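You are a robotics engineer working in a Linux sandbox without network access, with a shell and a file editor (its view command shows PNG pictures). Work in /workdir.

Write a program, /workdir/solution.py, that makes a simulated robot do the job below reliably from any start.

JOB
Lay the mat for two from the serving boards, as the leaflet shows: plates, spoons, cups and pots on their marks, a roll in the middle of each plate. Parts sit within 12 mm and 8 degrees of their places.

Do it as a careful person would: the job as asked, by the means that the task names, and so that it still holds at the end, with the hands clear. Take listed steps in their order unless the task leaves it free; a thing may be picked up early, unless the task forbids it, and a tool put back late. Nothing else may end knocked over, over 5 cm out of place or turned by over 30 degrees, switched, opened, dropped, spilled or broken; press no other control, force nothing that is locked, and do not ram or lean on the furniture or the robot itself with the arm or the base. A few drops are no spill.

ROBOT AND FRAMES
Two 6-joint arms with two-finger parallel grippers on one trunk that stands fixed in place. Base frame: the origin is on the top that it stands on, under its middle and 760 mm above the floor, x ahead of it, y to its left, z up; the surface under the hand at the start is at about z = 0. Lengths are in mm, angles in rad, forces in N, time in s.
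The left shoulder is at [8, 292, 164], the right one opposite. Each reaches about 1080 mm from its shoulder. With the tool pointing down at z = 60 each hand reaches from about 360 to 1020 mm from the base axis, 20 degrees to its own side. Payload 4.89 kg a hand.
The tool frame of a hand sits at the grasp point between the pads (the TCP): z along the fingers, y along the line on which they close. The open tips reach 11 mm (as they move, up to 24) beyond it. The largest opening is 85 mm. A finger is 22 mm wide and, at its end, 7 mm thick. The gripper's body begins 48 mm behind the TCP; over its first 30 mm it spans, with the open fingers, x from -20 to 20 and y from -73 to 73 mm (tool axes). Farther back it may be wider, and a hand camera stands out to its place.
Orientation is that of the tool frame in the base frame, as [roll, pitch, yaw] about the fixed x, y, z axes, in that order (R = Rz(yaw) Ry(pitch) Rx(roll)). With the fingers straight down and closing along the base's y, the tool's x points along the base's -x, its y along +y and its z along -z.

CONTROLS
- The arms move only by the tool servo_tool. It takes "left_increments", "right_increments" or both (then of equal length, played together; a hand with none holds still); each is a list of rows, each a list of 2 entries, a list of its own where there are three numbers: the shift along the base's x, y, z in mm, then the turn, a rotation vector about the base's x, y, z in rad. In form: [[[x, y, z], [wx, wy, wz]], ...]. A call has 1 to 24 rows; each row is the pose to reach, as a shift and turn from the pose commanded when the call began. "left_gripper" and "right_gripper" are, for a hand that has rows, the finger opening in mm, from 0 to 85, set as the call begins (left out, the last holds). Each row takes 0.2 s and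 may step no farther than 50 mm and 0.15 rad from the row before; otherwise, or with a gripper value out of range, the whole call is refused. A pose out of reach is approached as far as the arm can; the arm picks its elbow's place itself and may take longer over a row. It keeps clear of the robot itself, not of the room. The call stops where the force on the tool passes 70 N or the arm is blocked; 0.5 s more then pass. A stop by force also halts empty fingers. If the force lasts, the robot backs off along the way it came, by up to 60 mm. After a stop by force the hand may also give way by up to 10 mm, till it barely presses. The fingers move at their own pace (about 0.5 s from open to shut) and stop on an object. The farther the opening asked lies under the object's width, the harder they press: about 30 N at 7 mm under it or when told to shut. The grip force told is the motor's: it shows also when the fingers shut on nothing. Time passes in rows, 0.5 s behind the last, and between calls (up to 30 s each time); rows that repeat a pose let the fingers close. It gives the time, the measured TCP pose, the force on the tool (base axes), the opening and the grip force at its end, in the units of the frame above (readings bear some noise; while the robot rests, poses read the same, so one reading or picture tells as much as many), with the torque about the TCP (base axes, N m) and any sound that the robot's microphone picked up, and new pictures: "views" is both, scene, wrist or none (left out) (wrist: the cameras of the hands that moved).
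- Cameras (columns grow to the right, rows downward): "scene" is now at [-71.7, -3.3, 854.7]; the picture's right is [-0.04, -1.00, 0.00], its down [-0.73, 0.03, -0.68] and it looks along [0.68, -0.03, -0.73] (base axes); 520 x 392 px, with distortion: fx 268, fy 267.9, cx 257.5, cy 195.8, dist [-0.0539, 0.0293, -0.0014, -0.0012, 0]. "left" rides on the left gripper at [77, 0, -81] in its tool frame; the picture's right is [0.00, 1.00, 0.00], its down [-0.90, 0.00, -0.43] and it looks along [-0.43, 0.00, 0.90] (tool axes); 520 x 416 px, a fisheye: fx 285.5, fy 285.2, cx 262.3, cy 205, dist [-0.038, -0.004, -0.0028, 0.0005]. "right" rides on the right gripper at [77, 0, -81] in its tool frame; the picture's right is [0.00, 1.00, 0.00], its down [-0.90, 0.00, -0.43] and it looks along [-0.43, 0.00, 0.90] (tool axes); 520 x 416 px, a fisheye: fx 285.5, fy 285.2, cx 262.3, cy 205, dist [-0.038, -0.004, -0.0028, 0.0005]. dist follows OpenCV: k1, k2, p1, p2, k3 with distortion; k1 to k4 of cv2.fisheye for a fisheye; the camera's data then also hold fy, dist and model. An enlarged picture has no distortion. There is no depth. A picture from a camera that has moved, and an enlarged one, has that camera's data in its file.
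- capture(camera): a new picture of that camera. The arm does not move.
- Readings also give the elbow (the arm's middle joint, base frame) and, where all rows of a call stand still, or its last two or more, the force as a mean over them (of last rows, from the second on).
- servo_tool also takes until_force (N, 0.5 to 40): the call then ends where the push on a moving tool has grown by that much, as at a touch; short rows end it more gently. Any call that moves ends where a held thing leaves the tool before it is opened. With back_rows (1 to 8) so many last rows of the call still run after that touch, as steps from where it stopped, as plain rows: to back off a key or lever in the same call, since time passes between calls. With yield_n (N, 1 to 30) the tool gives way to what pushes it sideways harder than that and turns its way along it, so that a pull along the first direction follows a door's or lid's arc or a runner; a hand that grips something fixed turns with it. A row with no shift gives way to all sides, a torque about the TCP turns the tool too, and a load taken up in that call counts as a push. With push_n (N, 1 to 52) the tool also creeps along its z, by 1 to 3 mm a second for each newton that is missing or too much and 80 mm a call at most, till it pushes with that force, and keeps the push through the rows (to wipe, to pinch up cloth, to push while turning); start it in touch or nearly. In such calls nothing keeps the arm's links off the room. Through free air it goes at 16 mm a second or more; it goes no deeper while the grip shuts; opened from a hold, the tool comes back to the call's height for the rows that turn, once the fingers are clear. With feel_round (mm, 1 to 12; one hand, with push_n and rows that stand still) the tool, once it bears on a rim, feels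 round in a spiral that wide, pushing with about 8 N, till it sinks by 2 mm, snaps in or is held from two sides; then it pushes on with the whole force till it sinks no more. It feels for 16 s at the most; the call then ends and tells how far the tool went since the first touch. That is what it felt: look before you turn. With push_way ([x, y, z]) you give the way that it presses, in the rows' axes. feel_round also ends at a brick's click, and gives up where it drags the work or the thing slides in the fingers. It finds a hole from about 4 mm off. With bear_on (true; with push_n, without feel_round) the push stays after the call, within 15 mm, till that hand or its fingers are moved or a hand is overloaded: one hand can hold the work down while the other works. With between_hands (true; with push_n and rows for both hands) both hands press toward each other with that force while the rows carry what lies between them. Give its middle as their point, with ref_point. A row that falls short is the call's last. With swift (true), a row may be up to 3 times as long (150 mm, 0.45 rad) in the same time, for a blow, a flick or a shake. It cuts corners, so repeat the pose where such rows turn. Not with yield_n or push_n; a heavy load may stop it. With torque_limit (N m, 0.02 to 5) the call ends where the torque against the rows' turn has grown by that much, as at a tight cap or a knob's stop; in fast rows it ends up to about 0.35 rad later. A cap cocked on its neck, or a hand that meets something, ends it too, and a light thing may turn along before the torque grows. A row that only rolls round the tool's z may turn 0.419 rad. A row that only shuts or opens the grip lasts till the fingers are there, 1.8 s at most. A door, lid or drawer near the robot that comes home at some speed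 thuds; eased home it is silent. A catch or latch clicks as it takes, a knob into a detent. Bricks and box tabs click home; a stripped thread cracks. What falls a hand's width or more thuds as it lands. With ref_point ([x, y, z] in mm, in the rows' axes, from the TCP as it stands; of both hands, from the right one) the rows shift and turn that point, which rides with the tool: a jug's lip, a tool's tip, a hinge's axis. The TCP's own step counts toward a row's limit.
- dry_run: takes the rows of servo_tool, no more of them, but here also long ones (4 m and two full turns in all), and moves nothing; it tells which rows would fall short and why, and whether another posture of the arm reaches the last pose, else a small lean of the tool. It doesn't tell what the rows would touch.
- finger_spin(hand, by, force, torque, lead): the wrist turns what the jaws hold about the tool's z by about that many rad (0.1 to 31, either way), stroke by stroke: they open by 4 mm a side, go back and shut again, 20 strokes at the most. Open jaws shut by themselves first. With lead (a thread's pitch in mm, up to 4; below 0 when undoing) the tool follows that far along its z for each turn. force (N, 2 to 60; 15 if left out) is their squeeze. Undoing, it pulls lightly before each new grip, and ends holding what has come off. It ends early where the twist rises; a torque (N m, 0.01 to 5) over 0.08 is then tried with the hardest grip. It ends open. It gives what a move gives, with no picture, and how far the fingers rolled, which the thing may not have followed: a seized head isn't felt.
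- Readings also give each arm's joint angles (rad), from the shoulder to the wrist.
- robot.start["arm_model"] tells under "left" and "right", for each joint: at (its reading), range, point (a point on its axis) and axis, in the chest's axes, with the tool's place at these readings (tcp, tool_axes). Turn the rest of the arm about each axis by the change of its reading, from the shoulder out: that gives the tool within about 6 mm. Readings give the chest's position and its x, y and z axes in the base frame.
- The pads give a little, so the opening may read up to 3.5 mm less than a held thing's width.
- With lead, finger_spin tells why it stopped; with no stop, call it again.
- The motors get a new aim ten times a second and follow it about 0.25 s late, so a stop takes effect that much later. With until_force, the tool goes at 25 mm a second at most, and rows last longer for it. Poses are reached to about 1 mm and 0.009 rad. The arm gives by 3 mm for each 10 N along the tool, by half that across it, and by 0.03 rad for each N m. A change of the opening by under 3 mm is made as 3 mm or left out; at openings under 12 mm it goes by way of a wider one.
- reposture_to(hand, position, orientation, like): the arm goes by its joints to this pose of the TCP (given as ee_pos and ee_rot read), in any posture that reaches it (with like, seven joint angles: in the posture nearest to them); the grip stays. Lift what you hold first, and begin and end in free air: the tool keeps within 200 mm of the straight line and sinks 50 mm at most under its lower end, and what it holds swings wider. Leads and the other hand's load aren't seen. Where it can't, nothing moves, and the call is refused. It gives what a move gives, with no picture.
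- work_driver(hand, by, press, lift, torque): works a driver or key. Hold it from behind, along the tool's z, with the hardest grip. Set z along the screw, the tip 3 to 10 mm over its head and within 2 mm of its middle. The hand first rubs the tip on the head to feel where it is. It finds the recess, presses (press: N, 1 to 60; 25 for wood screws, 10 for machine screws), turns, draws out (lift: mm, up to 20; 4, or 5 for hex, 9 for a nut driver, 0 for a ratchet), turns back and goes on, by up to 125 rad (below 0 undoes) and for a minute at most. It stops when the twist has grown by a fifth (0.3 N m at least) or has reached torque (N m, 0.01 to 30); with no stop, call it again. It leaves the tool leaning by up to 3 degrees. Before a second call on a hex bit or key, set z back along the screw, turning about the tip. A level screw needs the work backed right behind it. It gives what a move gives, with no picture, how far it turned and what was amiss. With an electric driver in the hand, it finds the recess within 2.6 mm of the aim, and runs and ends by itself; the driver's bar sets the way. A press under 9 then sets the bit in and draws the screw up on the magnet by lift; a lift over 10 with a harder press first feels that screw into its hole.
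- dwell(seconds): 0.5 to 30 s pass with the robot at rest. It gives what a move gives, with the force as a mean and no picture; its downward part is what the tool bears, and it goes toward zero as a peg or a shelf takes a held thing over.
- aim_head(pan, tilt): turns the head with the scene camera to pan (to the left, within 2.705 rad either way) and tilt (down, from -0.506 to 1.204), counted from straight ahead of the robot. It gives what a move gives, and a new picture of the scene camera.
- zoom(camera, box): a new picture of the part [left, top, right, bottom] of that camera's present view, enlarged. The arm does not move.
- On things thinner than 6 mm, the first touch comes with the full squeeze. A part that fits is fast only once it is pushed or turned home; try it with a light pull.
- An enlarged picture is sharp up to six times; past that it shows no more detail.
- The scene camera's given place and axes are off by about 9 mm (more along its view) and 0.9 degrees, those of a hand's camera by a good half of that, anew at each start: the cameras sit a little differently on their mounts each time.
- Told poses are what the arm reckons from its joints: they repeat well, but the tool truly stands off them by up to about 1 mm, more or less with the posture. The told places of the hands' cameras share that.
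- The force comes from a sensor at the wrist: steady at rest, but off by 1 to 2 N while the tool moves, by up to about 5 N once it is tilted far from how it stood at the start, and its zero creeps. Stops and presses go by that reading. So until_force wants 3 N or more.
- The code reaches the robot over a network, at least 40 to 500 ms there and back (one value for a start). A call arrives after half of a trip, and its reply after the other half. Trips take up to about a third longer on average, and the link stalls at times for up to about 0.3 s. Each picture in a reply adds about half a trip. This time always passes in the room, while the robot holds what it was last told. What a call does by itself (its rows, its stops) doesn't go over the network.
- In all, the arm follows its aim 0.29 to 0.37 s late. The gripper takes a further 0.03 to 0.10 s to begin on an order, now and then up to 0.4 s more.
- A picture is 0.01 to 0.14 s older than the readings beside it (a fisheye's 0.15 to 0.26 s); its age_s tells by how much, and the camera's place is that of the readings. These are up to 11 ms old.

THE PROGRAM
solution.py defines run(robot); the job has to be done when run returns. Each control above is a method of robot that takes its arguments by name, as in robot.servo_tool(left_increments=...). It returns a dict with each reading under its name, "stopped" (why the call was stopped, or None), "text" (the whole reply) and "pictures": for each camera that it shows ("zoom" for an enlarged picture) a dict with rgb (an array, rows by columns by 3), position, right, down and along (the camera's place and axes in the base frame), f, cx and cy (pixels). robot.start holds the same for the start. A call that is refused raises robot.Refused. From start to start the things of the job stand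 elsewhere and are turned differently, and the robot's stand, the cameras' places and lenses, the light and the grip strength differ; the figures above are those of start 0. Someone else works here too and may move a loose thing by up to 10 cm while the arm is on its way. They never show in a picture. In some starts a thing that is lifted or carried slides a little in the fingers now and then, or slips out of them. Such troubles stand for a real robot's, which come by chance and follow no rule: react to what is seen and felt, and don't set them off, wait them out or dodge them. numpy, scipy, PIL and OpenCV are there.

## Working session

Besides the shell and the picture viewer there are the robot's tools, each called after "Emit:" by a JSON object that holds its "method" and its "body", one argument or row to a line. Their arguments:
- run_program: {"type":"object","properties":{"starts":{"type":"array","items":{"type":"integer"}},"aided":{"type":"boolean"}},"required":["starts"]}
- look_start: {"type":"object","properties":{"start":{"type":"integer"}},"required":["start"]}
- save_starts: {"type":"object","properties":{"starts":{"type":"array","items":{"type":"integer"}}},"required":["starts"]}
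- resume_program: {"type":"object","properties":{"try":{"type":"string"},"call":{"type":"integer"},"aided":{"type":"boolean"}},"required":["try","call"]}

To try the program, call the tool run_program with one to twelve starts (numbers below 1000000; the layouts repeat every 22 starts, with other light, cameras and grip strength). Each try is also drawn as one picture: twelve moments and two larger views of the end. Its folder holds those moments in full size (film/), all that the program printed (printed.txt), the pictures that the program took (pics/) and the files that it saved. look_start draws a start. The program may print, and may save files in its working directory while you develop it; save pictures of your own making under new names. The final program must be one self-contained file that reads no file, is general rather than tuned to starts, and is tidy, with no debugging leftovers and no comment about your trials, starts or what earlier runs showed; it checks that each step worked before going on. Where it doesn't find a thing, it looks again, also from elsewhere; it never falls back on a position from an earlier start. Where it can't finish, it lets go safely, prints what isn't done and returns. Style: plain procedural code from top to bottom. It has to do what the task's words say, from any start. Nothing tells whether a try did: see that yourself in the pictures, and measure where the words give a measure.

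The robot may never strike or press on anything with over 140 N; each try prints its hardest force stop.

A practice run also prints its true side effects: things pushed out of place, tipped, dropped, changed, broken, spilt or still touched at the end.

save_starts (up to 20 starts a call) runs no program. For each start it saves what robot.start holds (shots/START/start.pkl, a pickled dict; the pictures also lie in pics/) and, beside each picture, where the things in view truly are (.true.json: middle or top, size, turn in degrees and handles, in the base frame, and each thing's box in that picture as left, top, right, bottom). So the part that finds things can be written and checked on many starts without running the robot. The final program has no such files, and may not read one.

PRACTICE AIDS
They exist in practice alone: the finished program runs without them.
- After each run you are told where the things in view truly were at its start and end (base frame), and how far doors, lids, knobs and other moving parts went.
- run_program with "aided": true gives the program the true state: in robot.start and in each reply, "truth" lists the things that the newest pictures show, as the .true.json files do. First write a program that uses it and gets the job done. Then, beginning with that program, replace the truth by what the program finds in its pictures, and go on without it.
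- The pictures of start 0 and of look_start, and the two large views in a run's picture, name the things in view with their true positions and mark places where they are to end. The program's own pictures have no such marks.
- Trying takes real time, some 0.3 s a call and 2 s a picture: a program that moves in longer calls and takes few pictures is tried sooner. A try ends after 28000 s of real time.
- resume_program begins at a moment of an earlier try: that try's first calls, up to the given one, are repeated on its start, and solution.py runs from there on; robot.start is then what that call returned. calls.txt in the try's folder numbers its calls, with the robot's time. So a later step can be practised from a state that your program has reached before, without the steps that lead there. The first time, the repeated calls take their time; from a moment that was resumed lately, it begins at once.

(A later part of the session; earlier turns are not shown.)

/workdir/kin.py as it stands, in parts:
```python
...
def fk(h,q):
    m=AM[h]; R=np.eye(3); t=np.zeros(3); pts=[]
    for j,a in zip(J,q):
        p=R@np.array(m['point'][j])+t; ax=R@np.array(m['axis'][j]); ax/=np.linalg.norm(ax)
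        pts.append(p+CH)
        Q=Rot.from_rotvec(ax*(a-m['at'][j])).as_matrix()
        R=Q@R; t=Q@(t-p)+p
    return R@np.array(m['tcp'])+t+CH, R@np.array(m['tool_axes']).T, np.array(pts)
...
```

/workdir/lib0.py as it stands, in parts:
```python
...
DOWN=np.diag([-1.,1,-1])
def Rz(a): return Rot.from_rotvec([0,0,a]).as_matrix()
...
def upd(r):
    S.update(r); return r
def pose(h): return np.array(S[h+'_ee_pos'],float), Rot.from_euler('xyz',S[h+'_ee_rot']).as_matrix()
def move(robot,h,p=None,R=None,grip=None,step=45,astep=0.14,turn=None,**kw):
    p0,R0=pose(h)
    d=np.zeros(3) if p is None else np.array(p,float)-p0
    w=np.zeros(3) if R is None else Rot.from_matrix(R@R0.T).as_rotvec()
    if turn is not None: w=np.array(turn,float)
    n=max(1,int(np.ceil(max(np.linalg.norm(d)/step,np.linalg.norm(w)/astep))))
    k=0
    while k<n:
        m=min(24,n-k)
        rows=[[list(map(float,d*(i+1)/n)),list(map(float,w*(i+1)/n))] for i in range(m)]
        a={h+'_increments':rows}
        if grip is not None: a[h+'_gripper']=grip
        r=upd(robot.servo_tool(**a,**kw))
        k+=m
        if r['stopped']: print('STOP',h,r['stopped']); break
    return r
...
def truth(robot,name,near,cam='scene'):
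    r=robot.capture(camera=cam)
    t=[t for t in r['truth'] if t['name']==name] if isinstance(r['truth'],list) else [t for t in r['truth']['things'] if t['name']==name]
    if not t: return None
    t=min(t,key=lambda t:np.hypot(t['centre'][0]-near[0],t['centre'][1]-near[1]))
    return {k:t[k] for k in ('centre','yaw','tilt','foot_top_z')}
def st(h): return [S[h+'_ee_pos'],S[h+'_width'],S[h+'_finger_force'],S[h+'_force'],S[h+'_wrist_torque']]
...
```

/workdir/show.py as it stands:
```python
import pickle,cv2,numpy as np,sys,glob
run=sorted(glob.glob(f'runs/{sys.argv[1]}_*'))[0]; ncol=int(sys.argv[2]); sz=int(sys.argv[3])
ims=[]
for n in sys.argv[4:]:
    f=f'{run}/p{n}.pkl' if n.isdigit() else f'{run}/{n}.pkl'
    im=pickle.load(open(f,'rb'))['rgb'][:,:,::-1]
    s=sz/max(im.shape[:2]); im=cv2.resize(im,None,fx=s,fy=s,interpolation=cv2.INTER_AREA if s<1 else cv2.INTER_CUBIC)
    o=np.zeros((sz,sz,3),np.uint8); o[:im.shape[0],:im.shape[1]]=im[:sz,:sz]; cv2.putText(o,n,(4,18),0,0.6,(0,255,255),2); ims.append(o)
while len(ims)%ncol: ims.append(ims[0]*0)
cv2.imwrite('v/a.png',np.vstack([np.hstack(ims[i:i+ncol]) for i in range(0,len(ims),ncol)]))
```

```bash
cd /workdir; cat runs/011*/printed.txt | sed "s/'//g; s/foot_top_z/z/; s/centre//" | cut -c1-200 | head -14;  python3 show.py 011 4 400 1 2 4 5
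```

```text
q [-0.96  0.55  1.43  1.21  0.77 -0.93]
in [[635.7, -643.6, 37.2], 20.0, 0.0, [0.3, -1.8, -1.5], [0.2, -0.17, 0.1]] {: [675.0, -543.0, 22.0], yaw: 90.0, tilt: 0, z: [8.0, 35.0]}
shut [[636.2, -643.4, 38.0], 11.7, 29.9, [-0.3, -1.1, 0.9], [0.78, -0.41, 0.22]] {: [675.0, -543.0, 22.0], yaw: 90.0, tilt: 0, z: [7.0, 37.0]}
20 [[635.7, -642.9, 56.5], 9.6, 31.1, [1.1, -0.5, 0.5], [0.92, -0.45, 0.0]] {: [674.0, -545.0, 30.0], yaw: 90.0, tilt: 7, z: [-2.0, 61.0]}
40 [[636.2, -643.6, 76.1], 6.8, 30.5, [0.6, -0.5, 0.1], [0.81, -0.44, -0.02]] {: [673.0, -549.0, 38.0], yaw: 91.0, tilt: 13, z: [-10.0, 86.0]}
60 [[635.9, -643.7, 95.6], 6.5, 30.5, [0.4, -0.8, -4.1], [0.05, -0.13, 0.05]] {: [672.0, -550.0, 55.0], yaw: 91.0, tilt: 15, z: [2.0, 107.0]}
90 [[635.9, -643.2, 127.4], 6.5, 30.9, [0.4, -1.1, -4.1], [0.08, -0.13, 0.08]] {: [672.0, -549.0, 88.0], yaw: 91.0, tilt: 15, z: [37.0, 139.0]}
130 [[636.0, -643.1, 166.0], 6.5, 30.7, [0.4, -1.2, -4.2], [0.07, -0.13, 0.06]] {: [672.0, -549.0, 127.0], yaw: 91.0, tilt: 14, z: [76.0, 177.0]}
60 [[636.4, -642.8, 97.1], 6.5, 31.0, [0.3, -1.6, -3.3], [0.02, -0.1, 0.09]] {: [673.0, -549.0, 58.0], yaw: 91.0, tilt: 14, z: [7.0, 108.0]}
30 [[635.6, -644.3, 68.7], 6.8, 30.6, [0.5, -2.7, 3.4], [1.0, -0.43, 0.15]] {: [673.0, -548.0, 35.0], yaw: 91.0, tilt: 11, z: [-7.0, 77.0]}
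15 [[635.9, -643.7, 51.9], 10.4, 31.2, [0.5, -3.3, 3.5], [1.02, -0.42, 0.15]] {: [674.0, -546.0, 28.0], yaw: 90.0, tilt: 5, z: [1.0, 55.0]}
5 [[636.3, -643.4, 41.4], 11.7, 31.1, [0.1, -3.3, 3.3], [1.01, -0.56, 0.0]] {: [675.0, -544.0, 24.0], yaw: 90.0, tilt: 2, z: [5.0, 42.0]}
0 [[636.4, -642.8, 37.2], 12.5, 30.7, [-0.6, -3.0, 3.2], [0.97, -0.55, 0.1]] {: [675.0, -543.0, 22.0], yaw: 90.0, tilt: 0, z: [7.0, 36.0]}
open [[636.8, -642.5, 37.4], 20.8, 0.1, [0.6, -1.7, -1.9], [0.26, -0.16, 0.13]] {: [675.0, -543.0, 22.0], yaw: 90.0, tilt: 0, z: [8.0, 35.0]}
```

```bash
cd /workdir; cat > body.py <<'E'
def run(robot):
    upd(robot.start); h='right'; f=open('log.txt','w')
    def pr(*a): print(*a,file=f,flush=True)
    p,R=pose('left'); move(robot,'left',[p[0],p[1],400])
    robot.aim_head(pan=-0.4,tilt=0.7)
    def wait(): upd(robot.dwell(seconds=0.5))
    # roll
    c=[855,-480,28]
    move(robot,h,[855,-480,140],DOWN,grip=75); move(robot,h,[855,-480,36],DOWN,step=20)
    for w in (57,55,54,53,52,51,50,49):
        move(robot,h,None,None,grip=62); move(robot,h,None,None,grip=w); wait(); a=st(h)
        move(robot,h,[855,-480,66],DOWN,step=10); wait(); pr('roll',w,a[1:3],st(h),truth(robot,'bread roll',c))
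        move(robot,h,[855,-480,36],DOWN,step=10)
        if a[2]>6: break
    move(robot,h,None,None,grip=75); move(robot,h,[855,-480,140],DOWN); pr(truth(robot,'bread roll',c))
    # spoon profile
    c=[705,-385,16]
    move(robot,h,[705,-385,140],DOWN,grip=30)
    for dx in (0,-15):
        move(robot,h,[705+dx,-385,35],DOWN,step=20); move(robot,h,None,None,grip=0); wait(); a=st(h)
        move(robot,h,[705+dx,-385,95],DOWN,step=20); wait(); pr('spoon',dx,a[1:3],st(h),truth(robot,'table spoon',c))
        move(robot,h,[705+dx,-385,35],DOWN,step=20); move(robot,h,None,None,grip=30); move(robot,h,[705+dx,-385,95],DOWN); pr(truth(robot,'table spoon',c))
    move(robot,h,None,Rz(1.57)@DOWN,grip=0)
    for dx in (-80,-55,-30,-15,0,15,30,50,75):
        move(robot,h,[705+dx,-385,65]); move(robot,h,[705+dx,-385,25],step=3,until_force=3); pr(dx,pose(h)[0][2]-32.8); move(robot,h,[705+dx,-385,65])
    pr(truth(robot,'table spoon',c))
    move(robot,h,[750,-385,160],DOWN,grip=75)
    for name,c,ws in (('salt pot',[847,-637,45],(33,0)),('steel cup',[874,-349,43],(53,50,0))):
        move(robot,h,[c[0],c[1],140],DOWN,grip=80)
        for w in ws:
            move(robot,h,[c[0],c[1],62],DOWN,step=20); move(robot,h,None,None,grip=w); wait(); a=st(h)
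            move(robot,h,[c[0],c[1],92],DOWN,step=20); wait(); pr(name,w,a[1:3],st(h),truth(robot,name,c))
            move(robot,h,[c[0],c[1],62],DOWN,step=20); move(robot,h,None,None,grip=80); wait(); pr(truth(robot,name,c))
        move(robot,h,[c[0],c[1],140],DOWN)
E
cat lib0.py body.py | sed "s/print('STOP',h,r\['stopped'\]); //" > solution.py
```

```text
(no output)
```

Emit:
{"method": "run_program", "body": {
  "starts": [12],
  "aided": true
}}

```text
start 12: the program ran to its end; ended at 217 s after 168 calls; force stops 0; side effects: none; picture: runs/012_start12/film.png
truly, at the start (base frame, mm): dinner plate middle [675.0, -543.0, 22.0], turned 90.0 degrees; table spoon middle [705.0, -385.0, 16.0], turned 180.0 degrees; steel cup middle [874.0, -349.0, 43.0], turned 76.0 degrees; bread roll middle [855.0, -480.0, 28.0], turned 180.0 degrees; salt pot middle [847.0, -637.0, 45.0], turned 111.0 degrees; dinner plate middle [690.0, 463.0, 22.0], turned 90.0 degrees; table spoon middle [692.0, 246.0, 14.0], turned 109.0 degrees; steel cup middle [882.0, 302.0, 44.0], turned 95.0 degrees; bread roll middle [925.0, 448.0, 25.0], turned -78.0 degrees; toothpick pot middle [857.0, 545.0, 45.0], turned -130.0 degrees; table laying leaflet middle [535.0, -40.0, 143.0], turned 90.0 degrees; left serving board middle [725.0, -510.0, 4.0], turned 90.0 degrees; printed table mat middle [760.0, -40.0, 2.0], turned 90.0 degrees; red cloth middle [408.0, -651.0, 13.0], its own corners [[357.0, -520.0, 3.0], [330.0, -669.0, 6.0], [351.0, -742.0, 23.0], [466.0, -549.0, 21.0]], 51% lying open; bag of snacks middle [296.0, -96.0, 32.0]; bag of rolls middle [253.0, 80.0, 30.0]
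truly, at the end (base frame, mm): dinner plate middle [675.0, -543.0, 22.0], turned 90.0 degrees; table spoon middle [707.0, -383.0, 16.0], turned -178.0 degrees; steel cup middle [874.0, -346.0, 42.0], turned 77.0 degrees; bread roll middle [855.0, -480.0, 28.0], turned 179.0 degrees; salt pot middle [848.0, -637.0, 45.0], turned 110.0 degrees; dinner plate middle [690.0, 463.0, 22.0], turned 90.0 degrees; table spoon middle [692.0, 246.0, 14.0], turned 109.0 degrees; steel cup middle [882.0, 302.0, 44.0], turned 95.0 degrees; bread roll middle [925.0, 448.0, 25.0], turned -78.0 degrees; toothpick pot middle [857.0, 545.0, 45.0], turned -130.0 degrees; left serving board middle [725.0, -510.0, 4.0], turned 90.0 degrees; table laying leaflet middle [535.0, -40.0, 143.0], turned 90.0 degrees; printed table mat middle [760.0, -40.0, 2.0], turned 90.0 degrees
```

```bash
cd /workdir; cat runs/012*/log.txt | sed "s/'//g; s/foot_top_z/z/; s/centre//" | cut -c1-220
```

```text
roll 57 [57.2, 0.1] [[854.7, -479.6, 66.3], 57.2, 0.0, [-0.8, -0.6, -0.2], [0.06, -0.12, -0.02]] {: [855.0, -480.0, 28.0], yaw: 180.0, tilt: 0, z: [8.0, 49.0]}
roll 55 [55.1, 0.0] [[855.4, -479.9, 66.4], 55.1, 0.1, [-0.2, 0.4, -0.2], [-0.07, -0.03, -0.03]] {: [855.0, -480.0, 28.0], yaw: 180.0, tilt: 0, z: [8.0, 49.0]}
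roll 54 [54.1, 0.1] [[854.1, -480.3, 65.6], 54.3, 0.2, [-0.4, -0.2, -0.6], [0.02, -0.08, -0.02]] {: [854.0, -480.0, 50.0], yaw: 179.0, tilt: 3, z: [28.0, 72.0]}
roll 53 [53.3, 0.1] [[854.9, -480.3, 66.2], 53.3, 0.8, [-0.1, 0.0, -0.6], [-0.02, -0.03, -0.03]] {: [854.0, -480.0, 59.0], yaw: 179.0, tilt: 0, z: [38.0, 79.0]}
roll 52 [52.5, 0.6] [[854.9, -479.5, 65.9], 52.5, 0.6, [0.2, -0.1, -0.8], [0.0, 0.03, -0.01]] {: [854.0, -479.0, 58.0], yaw: 179.0, tilt: 1, z: [37.0, 79.0]}
roll 51 [51.5, 0.9] [[854.9, -479.3, 65.3], 51.5, 0.2, [-0.5, -0.3, 0.0], [0.03, -0.07, -0.02]] {: [855.0, -479.0, 59.0], yaw: 179.0, tilt: 0, z: [38.0, 79.0]}
roll 50 [51.2, 1.2] [[854.6, -480.0, 65.7], 51.2, 0.7, [0.2, -0.1, -0.5], [0.01, 0.03, -0.01]] {: [854.0, -480.0, 58.0], yaw: 179.0, tilt: 0, z: [37.0, 78.0]}
roll 49 [49.9, 1.7] [[855.0, -480.1, 65.2], 49.7, 0.7, [-0.5, 0.0, -0.4], [0.0, -0.06, 0.0]] {: [855.0, -480.0, 57.0], yaw: 179.0, tilt: 0, z: [36.0, 77.0]}
{: [855.0, -480.0, 28.0], yaw: 179.0, tilt: 0, z: [8.0, 49.0]}
spoon 0 [8.3, 30.6] [[704.9, -384.8, 95.0], 8.3, 31.2, [-0.3, 0.2, -0.5], [-0.05, -0.07, -0.02]] {: [704.0, -385.0, 76.0], yaw: 180.0, tilt: 1, z: [66.0, 85.0]}
{: [704.0, -385.0, 16.0], yaw: 180.0, tilt: 0, z: [7.0, 25.0]}
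spoon -15 [12.7, 30.5] [[690.0, -385.0, 94.4], 12.7, 30.7, [-0.1, -0.6, -1.1], [0.06, -0.02, -0.01]] {: [705.0, -385.0, 75.0], yaw: -179.0, tilt: 1, z: [65.0, 85.0]}
{: [705.0, -385.0, 16.0], yaw: -180.0, tilt: 0, z: [7.0, 25.0]}
-80 5.900000000000006
-55 5.200000000000003
-30 12.800000000000004
-15 15.600000000000001
0 14.700000000000003
15 13.0
30 11.400000000000006
50 8.700000000000003
75 5.0
{: [707.0, -383.0, 16.0], yaw: -178.0, tilt: 0, z: [7.0, 25.0]}
salt pot 33 [35.9, 17.8] [[847.1, -636.7, 92.0], 35.9, 17.6, [-0.4, 0.0, -1.1], [0.0, -0.05, -0.01]] {: [848.0, -637.0, 75.0], yaw: 111.0, tilt: 1, z: [38.0, 112.0]}
{: [848.0, -636.0, 45.0], yaw: 111.0, tilt: 0, z: [8.0, 82.0]}
salt pot 0 [35.9, 31.1] [[846.8, -636.6, 91.5], 35.9, 30.4, [-0.3, -0.3, -0.8], [0.03, -0.03, -0.02]] {: [848.0, -637.0, 74.0], yaw: 110.0, tilt: 1, z: [37.0, 112.0]}
{: [848.0, -637.0, 45.0], yaw: 110.0, tilt: 0, z: [8.0, 82.0]}
steel cup 53 [53.6, 1.9] [[874.8, -348.4, 91.0], 53.6, 2.6, [-0.6, -0.2, -0.7], [0.02, -0.09, -0.03]] {: [875.0, -351.0, 72.0], yaw: 77.0, tilt: 3, z: [34.0, 110.0]}
{: [874.0, -348.0, 43.0], yaw: 77.0, tilt: 9, z: [2.0, 83.0]}
steel cup 50 [54.3, 18.4] [[874.0, -348.6, 91.4], 54.3, 18.6, [-0.8, -0.4, -0.8], [0.04, -0.12, -0.02]] {: [874.0, -349.0, 73.0], yaw: 77.0, tilt: 2, z: [36.0, 110.0]}
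{: [874.0, -346.0, 43.0], yaw: 77.0, tilt: 8, z: [2.0, 83.0]}
steel cup 0 [54.3, 29.3] [[873.7, -349.4, 91.8], 54.3, 28.5, [-0.4, 0.4, -0.4], [-0.07, -0.08, -0.01]] {: [874.0, -350.0, 73.0], yaw: 77.0, tilt: 1, z: [36.0, 110.0]}
{: [874.0, -346.0, 42.0], yaw: 77.0, tilt: 8, z: [2.0, 83.0]}
```

```bash
cd /workdir; df -h . | tail -1; mkdir -p src; cat > src/a_base.py <<'E'
"""Lay the table mat for two in the leaflet's order: plates, spoons, cups, pots, rolls.

Each hand calibrates its camera on the mat's print and then serves the place on its own side.
Before every move the side is surveyed; the first part that is off its mark is fetched, and the
next survey checks it. Lengths are in mm, angles in rad, all in the robot's base frame.
"""
from itertools import combinations, product
from types import SimpleNamespace

import cv2
import numpy as np
from scipy.optimize import least_squares
from scipy.spatial.transform import Rotation

SIDE = {"right": -1, "left": 1}
UP = np.array([0.0, 0.0, 1.0])
DOWN = np.diag([-1.0, 1.0, -1.0])


class Trouble(Exception):
    """A step did not go as planned."""


# ---------------------------------------------------------------- geometry

def turn(axis, angle):
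    """Rotation matrices about the axis "x", "y" or "z"."""
    return Rotation.from_rotvec(np.multiply.outer(angle, np.eye(3)["xyz".index(axis)])).as_matrix()


def heading(angle):
    """Level unit vectors."""
    return np.stack([np.cos(angle), np.sin(angle), np.zeros_like(angle)], -1)


def length(v):
    return np.sqrt((v * v).sum(-1))


def unit(v):
    return v / (length(v)[..., None] + 1e-9)


def wrap(angle, period=2 * np.pi):
    return (angle + period / 2) % period - period / 2


def angle_between(a, b):
    """The angle of the rotation from a to b."""
    return np.arccos(np.clip(((a * b).sum((-1, -2)) - 1) / 2, -1, 1))


def into_frame(frame, points):
    """Points as seen from a level frame (x, y, z, yaw)."""
    return (points - frame[:3]) @ turn("z", frame[3])


def from_frame(frame, points):
    return np.asarray(points, float) @ turn("z", frame[3]).T + frame[:3]


# ---------------------------------------------------------------- the arms

# The left arm; the right one is its mirror image.
SHOULDER = np.array([60.0, 420.0, 164.0])
UPPER_ARM, FOREARM, ARM_OFFSET, WRIST_LINK, TOOL_LENGTH = 425.0, 392.0, 134.0, 100.0, 242.0
JOINT_LOW = np.array([-1.6, -0.9, 0.22, -0.6, 0.55, -2.98])
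JOINT_HIGH = np.array([1.4, 1.6, 2.6, 4.0, 2.6, 2.98])


def arm_joints(hand, pos, rot):
    """Joint angles, elbow up, for rows of tool poses."""
    mirror = np.array([1, SIDE[hand], 1])
    tool_x, tool_z = rot[:, :, 0] * mirror, rot[:, :, 2] * mirror
    wrist = pos * mirror - TOOL_LENGTH * tool_z - SHOULDER
    swing = -np.arctan2(wrist[:, 1], wrist[:, 0]) - np.arcsin(
        np.minimum(ARM_OFFSET / length(wrist[:, :2]), 1))
    ahead, aside = heading(-swing), heading(np.pi / 2 - swing)
    dip = np.arctan2(-(tool_z * ahead).sum(1), -tool_z[:, 2])
    link = np.cos(dip)[:, None] * ahead - np.sin(dip)[:, None] * UP
    wrist = wrist - WRIST_LINK * link
    out, high = (wrist * ahead).sum(1), wrist[:, 2]
    bend = np.arccos(np.clip(
        (out ** 2 + high ** 2 - UPPER_ARM ** 2 - FOREARM ** 2) / (2 * UPPER_ARM * FOREARM), -1, 1))
    lean = np.arctan2(out, high) - np.arctan2(FOREARM * np.sin(bend), UPPER_ARM + FOREARM * np.cos(bend))
    nod = np.arccos(np.clip(-(tool_z * aside).sum(1), -1, 1))
    roll = np.arctan2((np.cross(link, tool_x) * tool_z).sum(1), -(link * tool_x).sum(1))
    return np.stack([swing, lean, bend, lean + bend - dip, nod, roll], 1)


def arm_shape(hand, joints):
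    """Tool positions, tool rotations and the points elbow, wrist 1, 2, 3 for rows of joint angles."""
    swing, lean, bend, flex, nod, roll = (joints[:, i, None] for i in range(6))
    ahead, aside = heading(-swing[:, 0]), heading(np.pi / 2 - swing[:, 0])
    dip = lean + bend - flex
    link = np.cos(dip) * ahead - np.sin(dip) * UP
    tool_z = -np.cos(nod) * aside - np.sin(nod) * (np.sin(dip) * ahead + np.cos(dip) * UP)
    tool_x = -np.cos(roll) * link + np.sin(roll) * np.cross(tool_z, link)
    elbow = SHOULDER + UPPER_ARM * (np.sin(lean) * ahead + np.cos(lean) * UP)
    first = elbow + FOREARM * (np.sin(lean + bend) * ahead + np.cos(lean + bend) * UP)
    second = first - ARM_OFFSET * aside
    third = second + WRIST_LINK * link
    mirror = np.array([1, SIDE[hand], 1])
    tool_x, tool_z = tool_x * mirror, tool_z * mirror
    rot = np.stack([tool_x, np.cross(tool_z, tool_x), tool_z], 2)
    return third * mirror + TOOL_LENGTH * tool_z, rot, np.stack([elbow, first, second, third], 1) * mirror


def tip_reach(opening):
    """How far the finger tips stand out beyond the grasp point."""
    return np.sqrt(57.0 ** 2 - (opening / 2 - 5.5) ** 2) - 32.3


def straight(start, end, spacing=12.0):
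    """A path (positions, rotations) along the straight line between two poses."""
    spin = Rotation.from_matrix(end[1] @ start[1].T).as_rotvec()
    count = int(max(length(end[0] - start[0]), 150 * length(spin)) / spacing) + 2
    share = np.linspace(0, 1, count)[:, None]
    return start[0] + share * (end[0] - start[0]), Rotation.from_rotvec(share * spin).as_matrix() @ start[1]


def by_joints(hand, start, end):
    """The path on which all joints turn evenly between two poses."""
    first, last = arm_joints(hand, np.array([start[0], end[0]]), np.array([start[1], end[1]]))
    count = int(np.abs(last - first) @ [60, 60, 35, 20, 20, 12]) + 2
    return arm_shape(hand, np.linspace(first, last, count))[:2]


def chain(*paths):
    return np.concatenate([p[0] for p in paths]), np.concatenate([p[1] for p in paths])


def raised(pose, height):
    return pose[0] + height * UP, pose[1]


# ---------------------------------------------------------------- commands

def hand_pose(job, hand):
    return (np.array(job.readings[hand + "_ee_pos"], float),
            Rotation.from_euler("xyz", job.readings[hand + "_ee_rot"]).as_matrix())


def play(job, hand, poses, opening=None, **options):
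    """One servo call through the given poses. Gives the reason if it was stopped."""
    pos, rot = hand_pose(job, hand)
    options[hand + "_increments"] = [
        [(p - pos).tolist(), Rotation.from_matrix(r @ rot.T).as_rotvec().tolist()] for p, r in poses]
    if opening is not None:
        options[hand + "_gripper"] = float(opening)
    job.readings.update(job.robot.servo_tool(**options))
    return job.readings["stopped"]


def follow(job, hand, path, step=40.0, opening=None):
    """Run along a path in rows of at most `step` mm, starting and ending gently."""
    pos, rot = chain(tuple(part[None] for part in hand_pose(job, hand)), path)
    spins = Rotation.from_matrix(rot[1:] @ rot[:-1].transpose(0, 2, 1)).as_rotvec()
    cost = np.maximum(length(np.diff(pos, axis=0)) / step, length(spins) / min(0.13, step / 220)) + 1e-9
    marks = np.r_[0, np.cumsum(cost)]
    count = int(np.ceil(marks[-1])) + 2
    pace = np.minimum(1, 0.4 * np.minimum(np.arange(count) + 1, np.arange(count, 0, -1)))
    poses = []
    for at in np.cumsum(pace) / pace.sum() * marks[-1]:
        i = min(np.searchsorted(marks, at) - 1, len(cost) - 1)
        share = (at - marks[i]) / cost[i]
        poses.append((pos[i] + share * (pos[i + 1] - pos[i]),
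                      Rotation.from_rotvec(share * spins[i]).as_matrix() @ rot[i]))
    poses.append(poses[-1])
    for rows in np.array_split(np.arange(len(poses)), (len(poses) + 21) // 22):
        stopped = play(job, hand, [poses[i] for i in rows], opening)
        now = hand_pose(job, hand)
        if stopped or length(now[0] - poses[rows[-1]][0]) > 8 or angle_between(now[1], poses[rows[-1]][1]) > 0.08:
            raise Trouble(f"the {hand} hand was held up on its way ({stopped})")
E
cat > body.py <<'E'
import pickle
def run(robot):
    job=SimpleNamespace(robot=robot,readings=dict(robot.start)); out=[]
    tr={}
    def addtruth(r):
        for t in r.get('truth',[]): tr[(t['name'],round(t['centre'][0]/20),round(t['centre'][1]/20))]=t
    addtruth(robot.start)
    def go(h,p,R): follow(job,h,by_joints(h,hand_pose(job,h),(np.array(p,float),R)))
    def shot(h,tag,box=None):
        r=robot.capture(camera=h) if box is None else robot.zoom(camera=h,box=box)
        addtruth(r); p=dict(r['pictures'][h if box is None else 'zoom']); p.update(hand=h,tag=tag,tcp=hand_pose(job,h)); out.append(p)
    for h in SIDE:
        p=hand_pose(job,h); follow(job,h,straight(p,raised(p,380-p[0][2])))
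    for h,s in SIDE.items():
        go(h,[600,s*160,380],DOWN); shot(h,'first')
        y0=[t for t in tr.values() if t['name']=='table laying leaflet'][0]['centre'][1]
        for p,yaw in (([720,y0+s*170,290],0),([700,y0+s*170,290],-s*1.5),([700,y0+s*230,290],s*1.4)):
            go(h,p,turn('z',yaw)@DOWN); shot(h,'cal',[92,10,432,310])
        for x,y in ((650,160),(790,230),(830,400),(810,590),(650,590),(650,380)):
            p=np.array([x,y0+s*y,320.])
            while arm_joints(h,p[None],DOWN[None])[0,2]<0.3: p[0]-=5
            go(h,p,DOWN); shot(h,'survey',[112,0,412,300])
        go(h,[560,y0+s*450,380],DOWN)
    pickle.dump((out,list(tr.values())),open('data.pkl','wb'))
E
cat src/a_base.py body.py > solution.py; python3 - <<'E'
import sys; sys.path.insert(0,'src')
from a_base import *
q=np.array([[0.3,0.5,1.2,1.1,0.9,-1.2]])
import kin
for h in SIDE:
    p,R,pts=arm_shape(h,q); a=kin.fk(h,q[0]); print(p-a[0],abs(R-a[1]).max(),arm_joints(h,p,R))
E
```

```text
/dev/vda        252G  1.6G   80G   2% /
[[ 0.0198798   0.00758767 -0.01752517]] 0.00012124884568659455 [[ 0.3  0.5  1.2  1.1  0.9 -1.2]]
[[ 0.0575113  -0.03569457 -0.10066837]] 9.023760325477248e-05 [[ 0.3  0.5  1.2  1.1  0.9 -1.2]]
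```

Emit:
{"method": "run_program", "body": {
  "starts": [10,17],
  "aided": true
}}

```text
start 10: the program ran to its end; ended at 80 s after 46 calls; force stops 0; side effects: none; picture: runs/013_start10/film.png
truly, at the start (base frame, mm): dinner plate middle [645.0, -608.0, 22.0], turned 88.0 degrees; table spoon middle [761.0, -380.0, 14.0], turned -82.0 degrees; steel cup middle [894.0, -366.0, 44.0], turned 80.0 degrees; bread roll middle [855.0, -480.0, 28.0], turned 180.0 degrees; salt pot middle [876.0, -600.0, 45.0], turned 116.0 degrees; dinner plate middle [620.0, 458.0, 22.0], turned 0.0 degrees; table spoon middle [720.0, 305.0, 16.0], turned 180.0 degrees; steel cup middle [582.0, 225.0, 25.0], turned 156.0 degrees; bread roll middle [806.0, 505.0, 28.0], turned -27.0 degrees; toothpick pot middle [787.0, 407.0, 45.0], turned -88.0 degrees; table laying leaflet middle [535.0, -40.0, 143.0], turned 90.0 degrees; red cloth middle [408.0, -651.0, 13.0], its own corners [[357.0, -520.0, 3.0], [331.0, -669.0, 6.0], [351.0, -742.0, 23.0], [466.0, -549.0, 21.0]], 51% lying open; spoon middle [426.0, -875.0, 8.0], turned 90.0 degrees; bag of rolls middle [253.0, 80.0, 30.0]; printed table mat middle [760.0, -40.0, 2.0], turned 90.0 degrees; pot holder middle [292.0, 287.0, 9.0]
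truly, at the end (base frame, mm): dinner plate middle [645.0, -608.0, 22.0], turned 88.0 degrees; table spoon middle [761.0, -380.0, 14.0], turned -82.0 degrees; steel cup middle [894.0, -366.0, 44.0], turned 80.0 degrees; bread roll middle [855.0, -480.0, 28.0], turned 180.0 degrees; salt pot middle [876.0, -600.0, 45.0], turned 116.0 degrees; dinner plate middle [620.0, 458.0, 22.0], turned 0.0 degrees; table spoon middle [720.0, 305.0, 16.0], turned 180.0 degrees; steel cup middle [582.0, 225.0, 25.0], turned 156.0 degrees; bread roll middle [806.0, 505.0, 28.0], turned -27.0 degrees; toothpick pot middle [787.0, 407.0, 45.0], turned -88.0 degrees; lid middle [600.0, 655.0, 238.0], turned -90.0 degrees; orange flask middle [600.0, 655.0, 124.0], turned -90.0 degrees; lid middle [570.0, 785.0, 226.0], turned -90.0 degrees; left serving board middle [725.0, -510.0, 4.0], turned 90.0 degrees; right serving board middle [740.0, 430.0, 4.0], turned 90.0 degrees; red cloth middle [408.0, -651.0, 13.0], its own corners [[357.0, -520.0, 3.0], [331.0, -669.0, 6.0], [351.0, -742.0, 23.0], [466.0, -549.0, 21.0]], 51% lying open

start 17: the program ran to its end; ended at 90 s after 46 calls; force stops 0; side effects: none; picture: runs/013_start17/film.png
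truly, at the start (base frame, mm): dinner plate middle [675.0, -543.0, 22.0], turned 90.0 degrees; table spoon middle [667.0, -387.0, 16.0], turned -4.0 degrees; steel cup middle [879.0, -352.0, 43.0], turned -176.0 degrees; bread roll middle [855.0, -480.0, 28.0], turned 180.0 degrees; salt pot middle [892.0, -557.0, 45.0], turned -155.0 degrees; dinner plate middle [690.0, 463.0, 22.0], turned 90.0 degrees; table spoon middle [660.0, 267.0, 10.0], turned 1.0 degrees; steel cup middle [907.0, 323.0, 44.0], turned 152.0 degrees; bread roll middle [870.0, 400.0, 28.0], turned 180.0 degrees; toothpick pot middle [833.0, 632.0, 18.0], turned 3.0 degrees; table laying leaflet middle [535.0, -40.0, 143.0], turned 90.0 degrees; printed table mat middle [760.0, -40.0, 2.0], turned 90.0 degrees; left serving board middle [725.0, -510.0, 4.0], turned 90.0 degrees; red cloth middle [408.0, -651.0, 13.0], its own corners [[357.0, -520.0, 3.0], [330.0, -669.0, 6.0], [351.0, -742.0, 23.0], [466.0, -549.0, 21.0]], 51% lying open; right serving board middle [740.0, 430.0, 4.0], turned 90.0 degrees; toothpick tube middle [263.0, -211.0, 11.0], turned -44.0 degrees
truly, at the end (base frame, mm): dinner plate middle [675.0, -543.0, 22.0], turned 90.0 degrees; table spoon middle [667.0, -387.0, 16.0], turned -4.0 degrees; steel cup middle [879.0, -352.0, 43.0], turned -176.0 degrees; bread roll middle [855.0, -480.0, 28.0], turned 180.0 degrees; salt pot middle [892.0, -557.0, 45.0], turned -155.0 degrees; dinner plate middle [690.0, 463.0, 22.0], turned 90.0 degrees; table spoon middle [660.0, 267.0, 10.0], turned 1.0 degrees; steel cup middle [907.0, 323.0, 44.0], turned 152.0 degrees; bread roll middle [870.0, 400.0, 28.0], turned 180.0 degrees; toothpick pot middle [833.0, 632.0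, 18.0], turned 3.0 degrees; lid middle [600.0, 655.0, 238.0], turned -90.0 degrees; orange flask middle [600.0, 655.0, 124.0], turned -90.0 degrees; lid middle [570.0, 785.0, 226.0], turned -90.0 degrees; left serving board middle [725.0, -510.0, 4.0], turned 90.0 degrees; right serving board middle [740.0, 430.0, 4.0], turned 90.0 degrees; red cloth middle [408.0, -651.0, 13.0], its own corners [[357.0, -520.0, 3.0], [330.0, -669.0, 6.0], [351.0, -742.0, 23.0], [466.0, -549.0, 21.0]], 51% lying open
```

```bash
cd /workdir; cat > showd.py <<'E'
import pickle,cv2,numpy as np,sys,glob
run=sorted(glob.glob(f'runs/{sys.argv[1]}_*'))[0]; sz=310
pics,tr=pickle.load(open(run+'/data.pkl','rb')); ims=[]
for n,p in enumerate(pics):
    im=p['rgb'][:,:,::-1]
    s=sz/max(im.shape[:2]); im=cv2.resize(im,None,fx=s,fy=s,interpolation=cv2.INTER_AREA)
    o=np.zeros((sz,sz,3),np.uint8); o[:im.shape[0],:im.shape[1]]=im[:sz,:sz]; cv2.putText(o,str(n),(4,18),0,0.6,(0,255,255),2); ims.append(o)
cv2.imwrite('v/a.png',np.vstack([np.hstack(ims[i:i+5]) for i in range(0,len(ims),5)]))
print(pics[4]['rgb'].shape,pics[4]['f'])
E
python3 showd.py 013
```

```text
(520, 520, 3) 332.4
```

View /workdir/v/a.png

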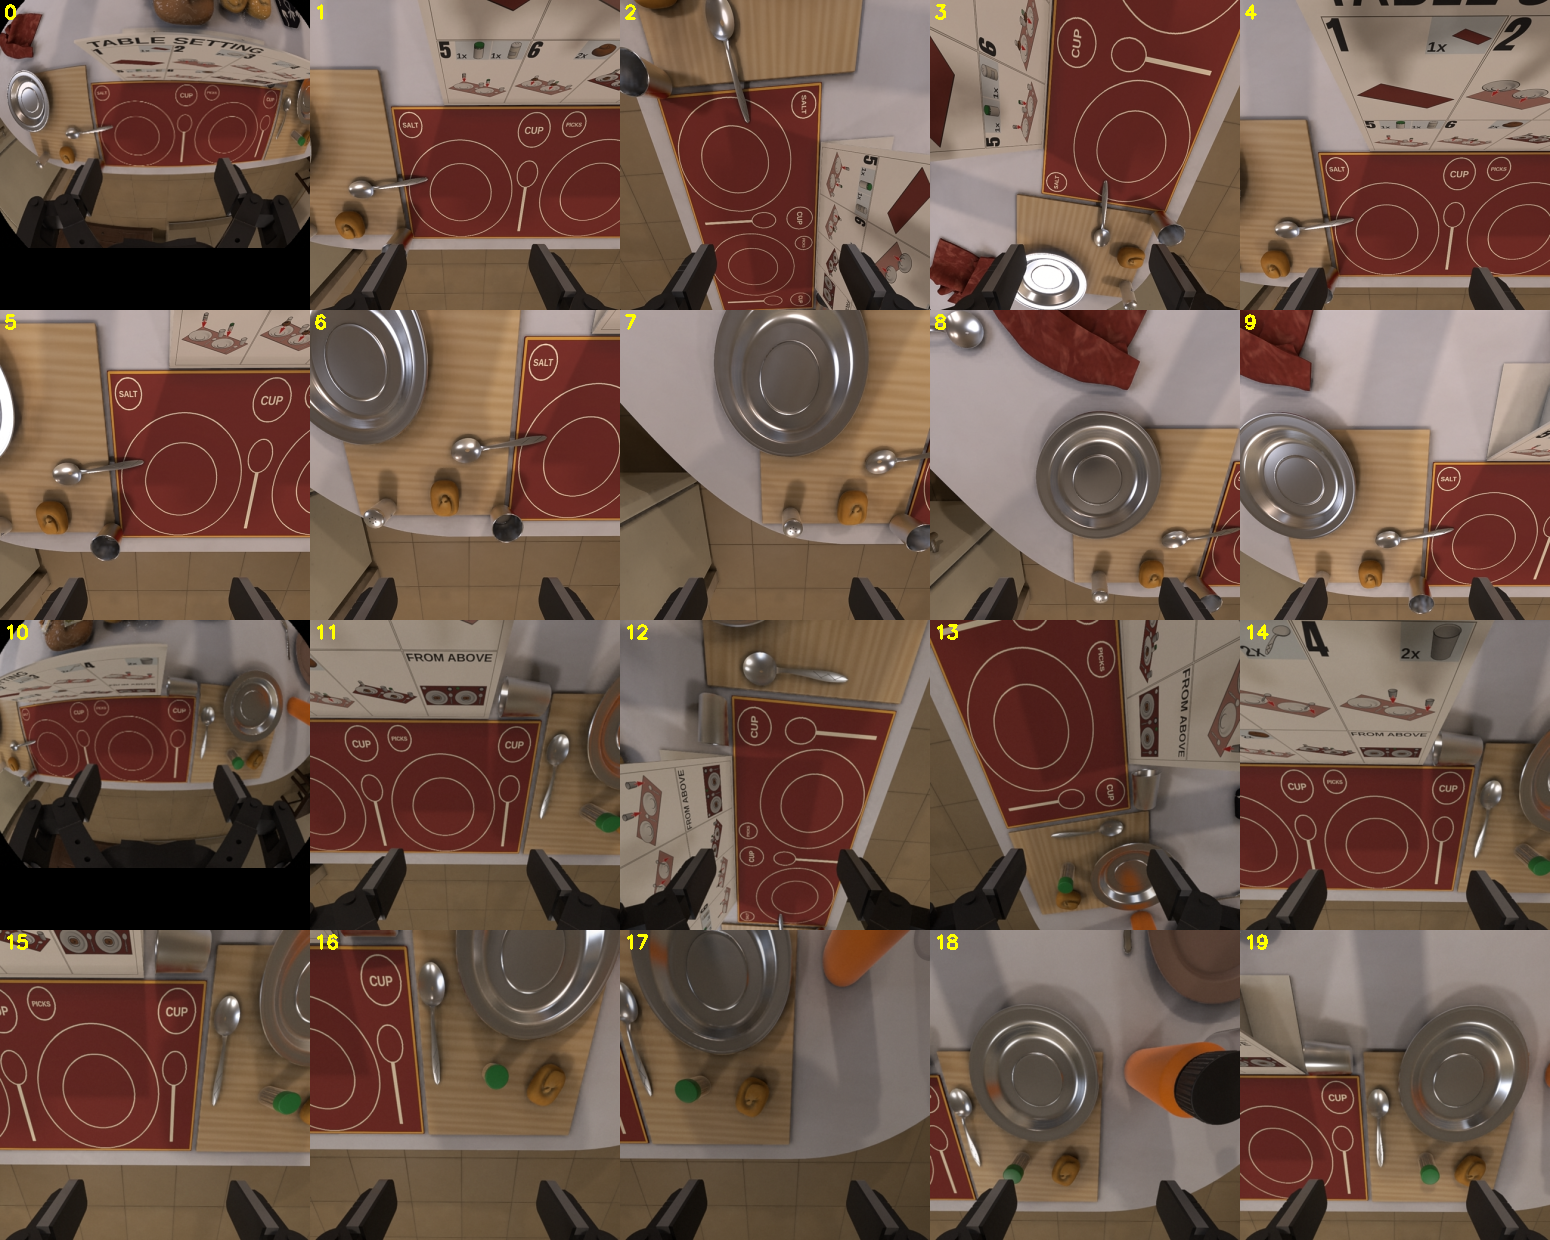

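```bash
cd /workdir; python3 - <<'E'
s=open('body.py').read()
s=s.replace("for x,y in ((650,160),(790,230),(830,400),(810,590),(650,590),(650,380)):","for x,y in ((680,150),(810,170),(850,370),(830,570),(650,570),(650,370)):")
s=s.replace("p=np.array([x,y0+s*y,320.])","p=np.array([x,y0+s*y,320. if x<700 else 290.])")
s=s.replace("shot(h,'survey',[112,0,412,300])","shot(h,'survey',[132,10,392,275] if x<700 else [135,5,389,225])")
s=s.replace("shot(h,'cal',[92,10,432,310])","shot(h,'cal',[122,30,402,290])")
open('body.py','w').write(s)
E
cat src/a_base.py body.py > solution.py
```

```text
(no output)
```

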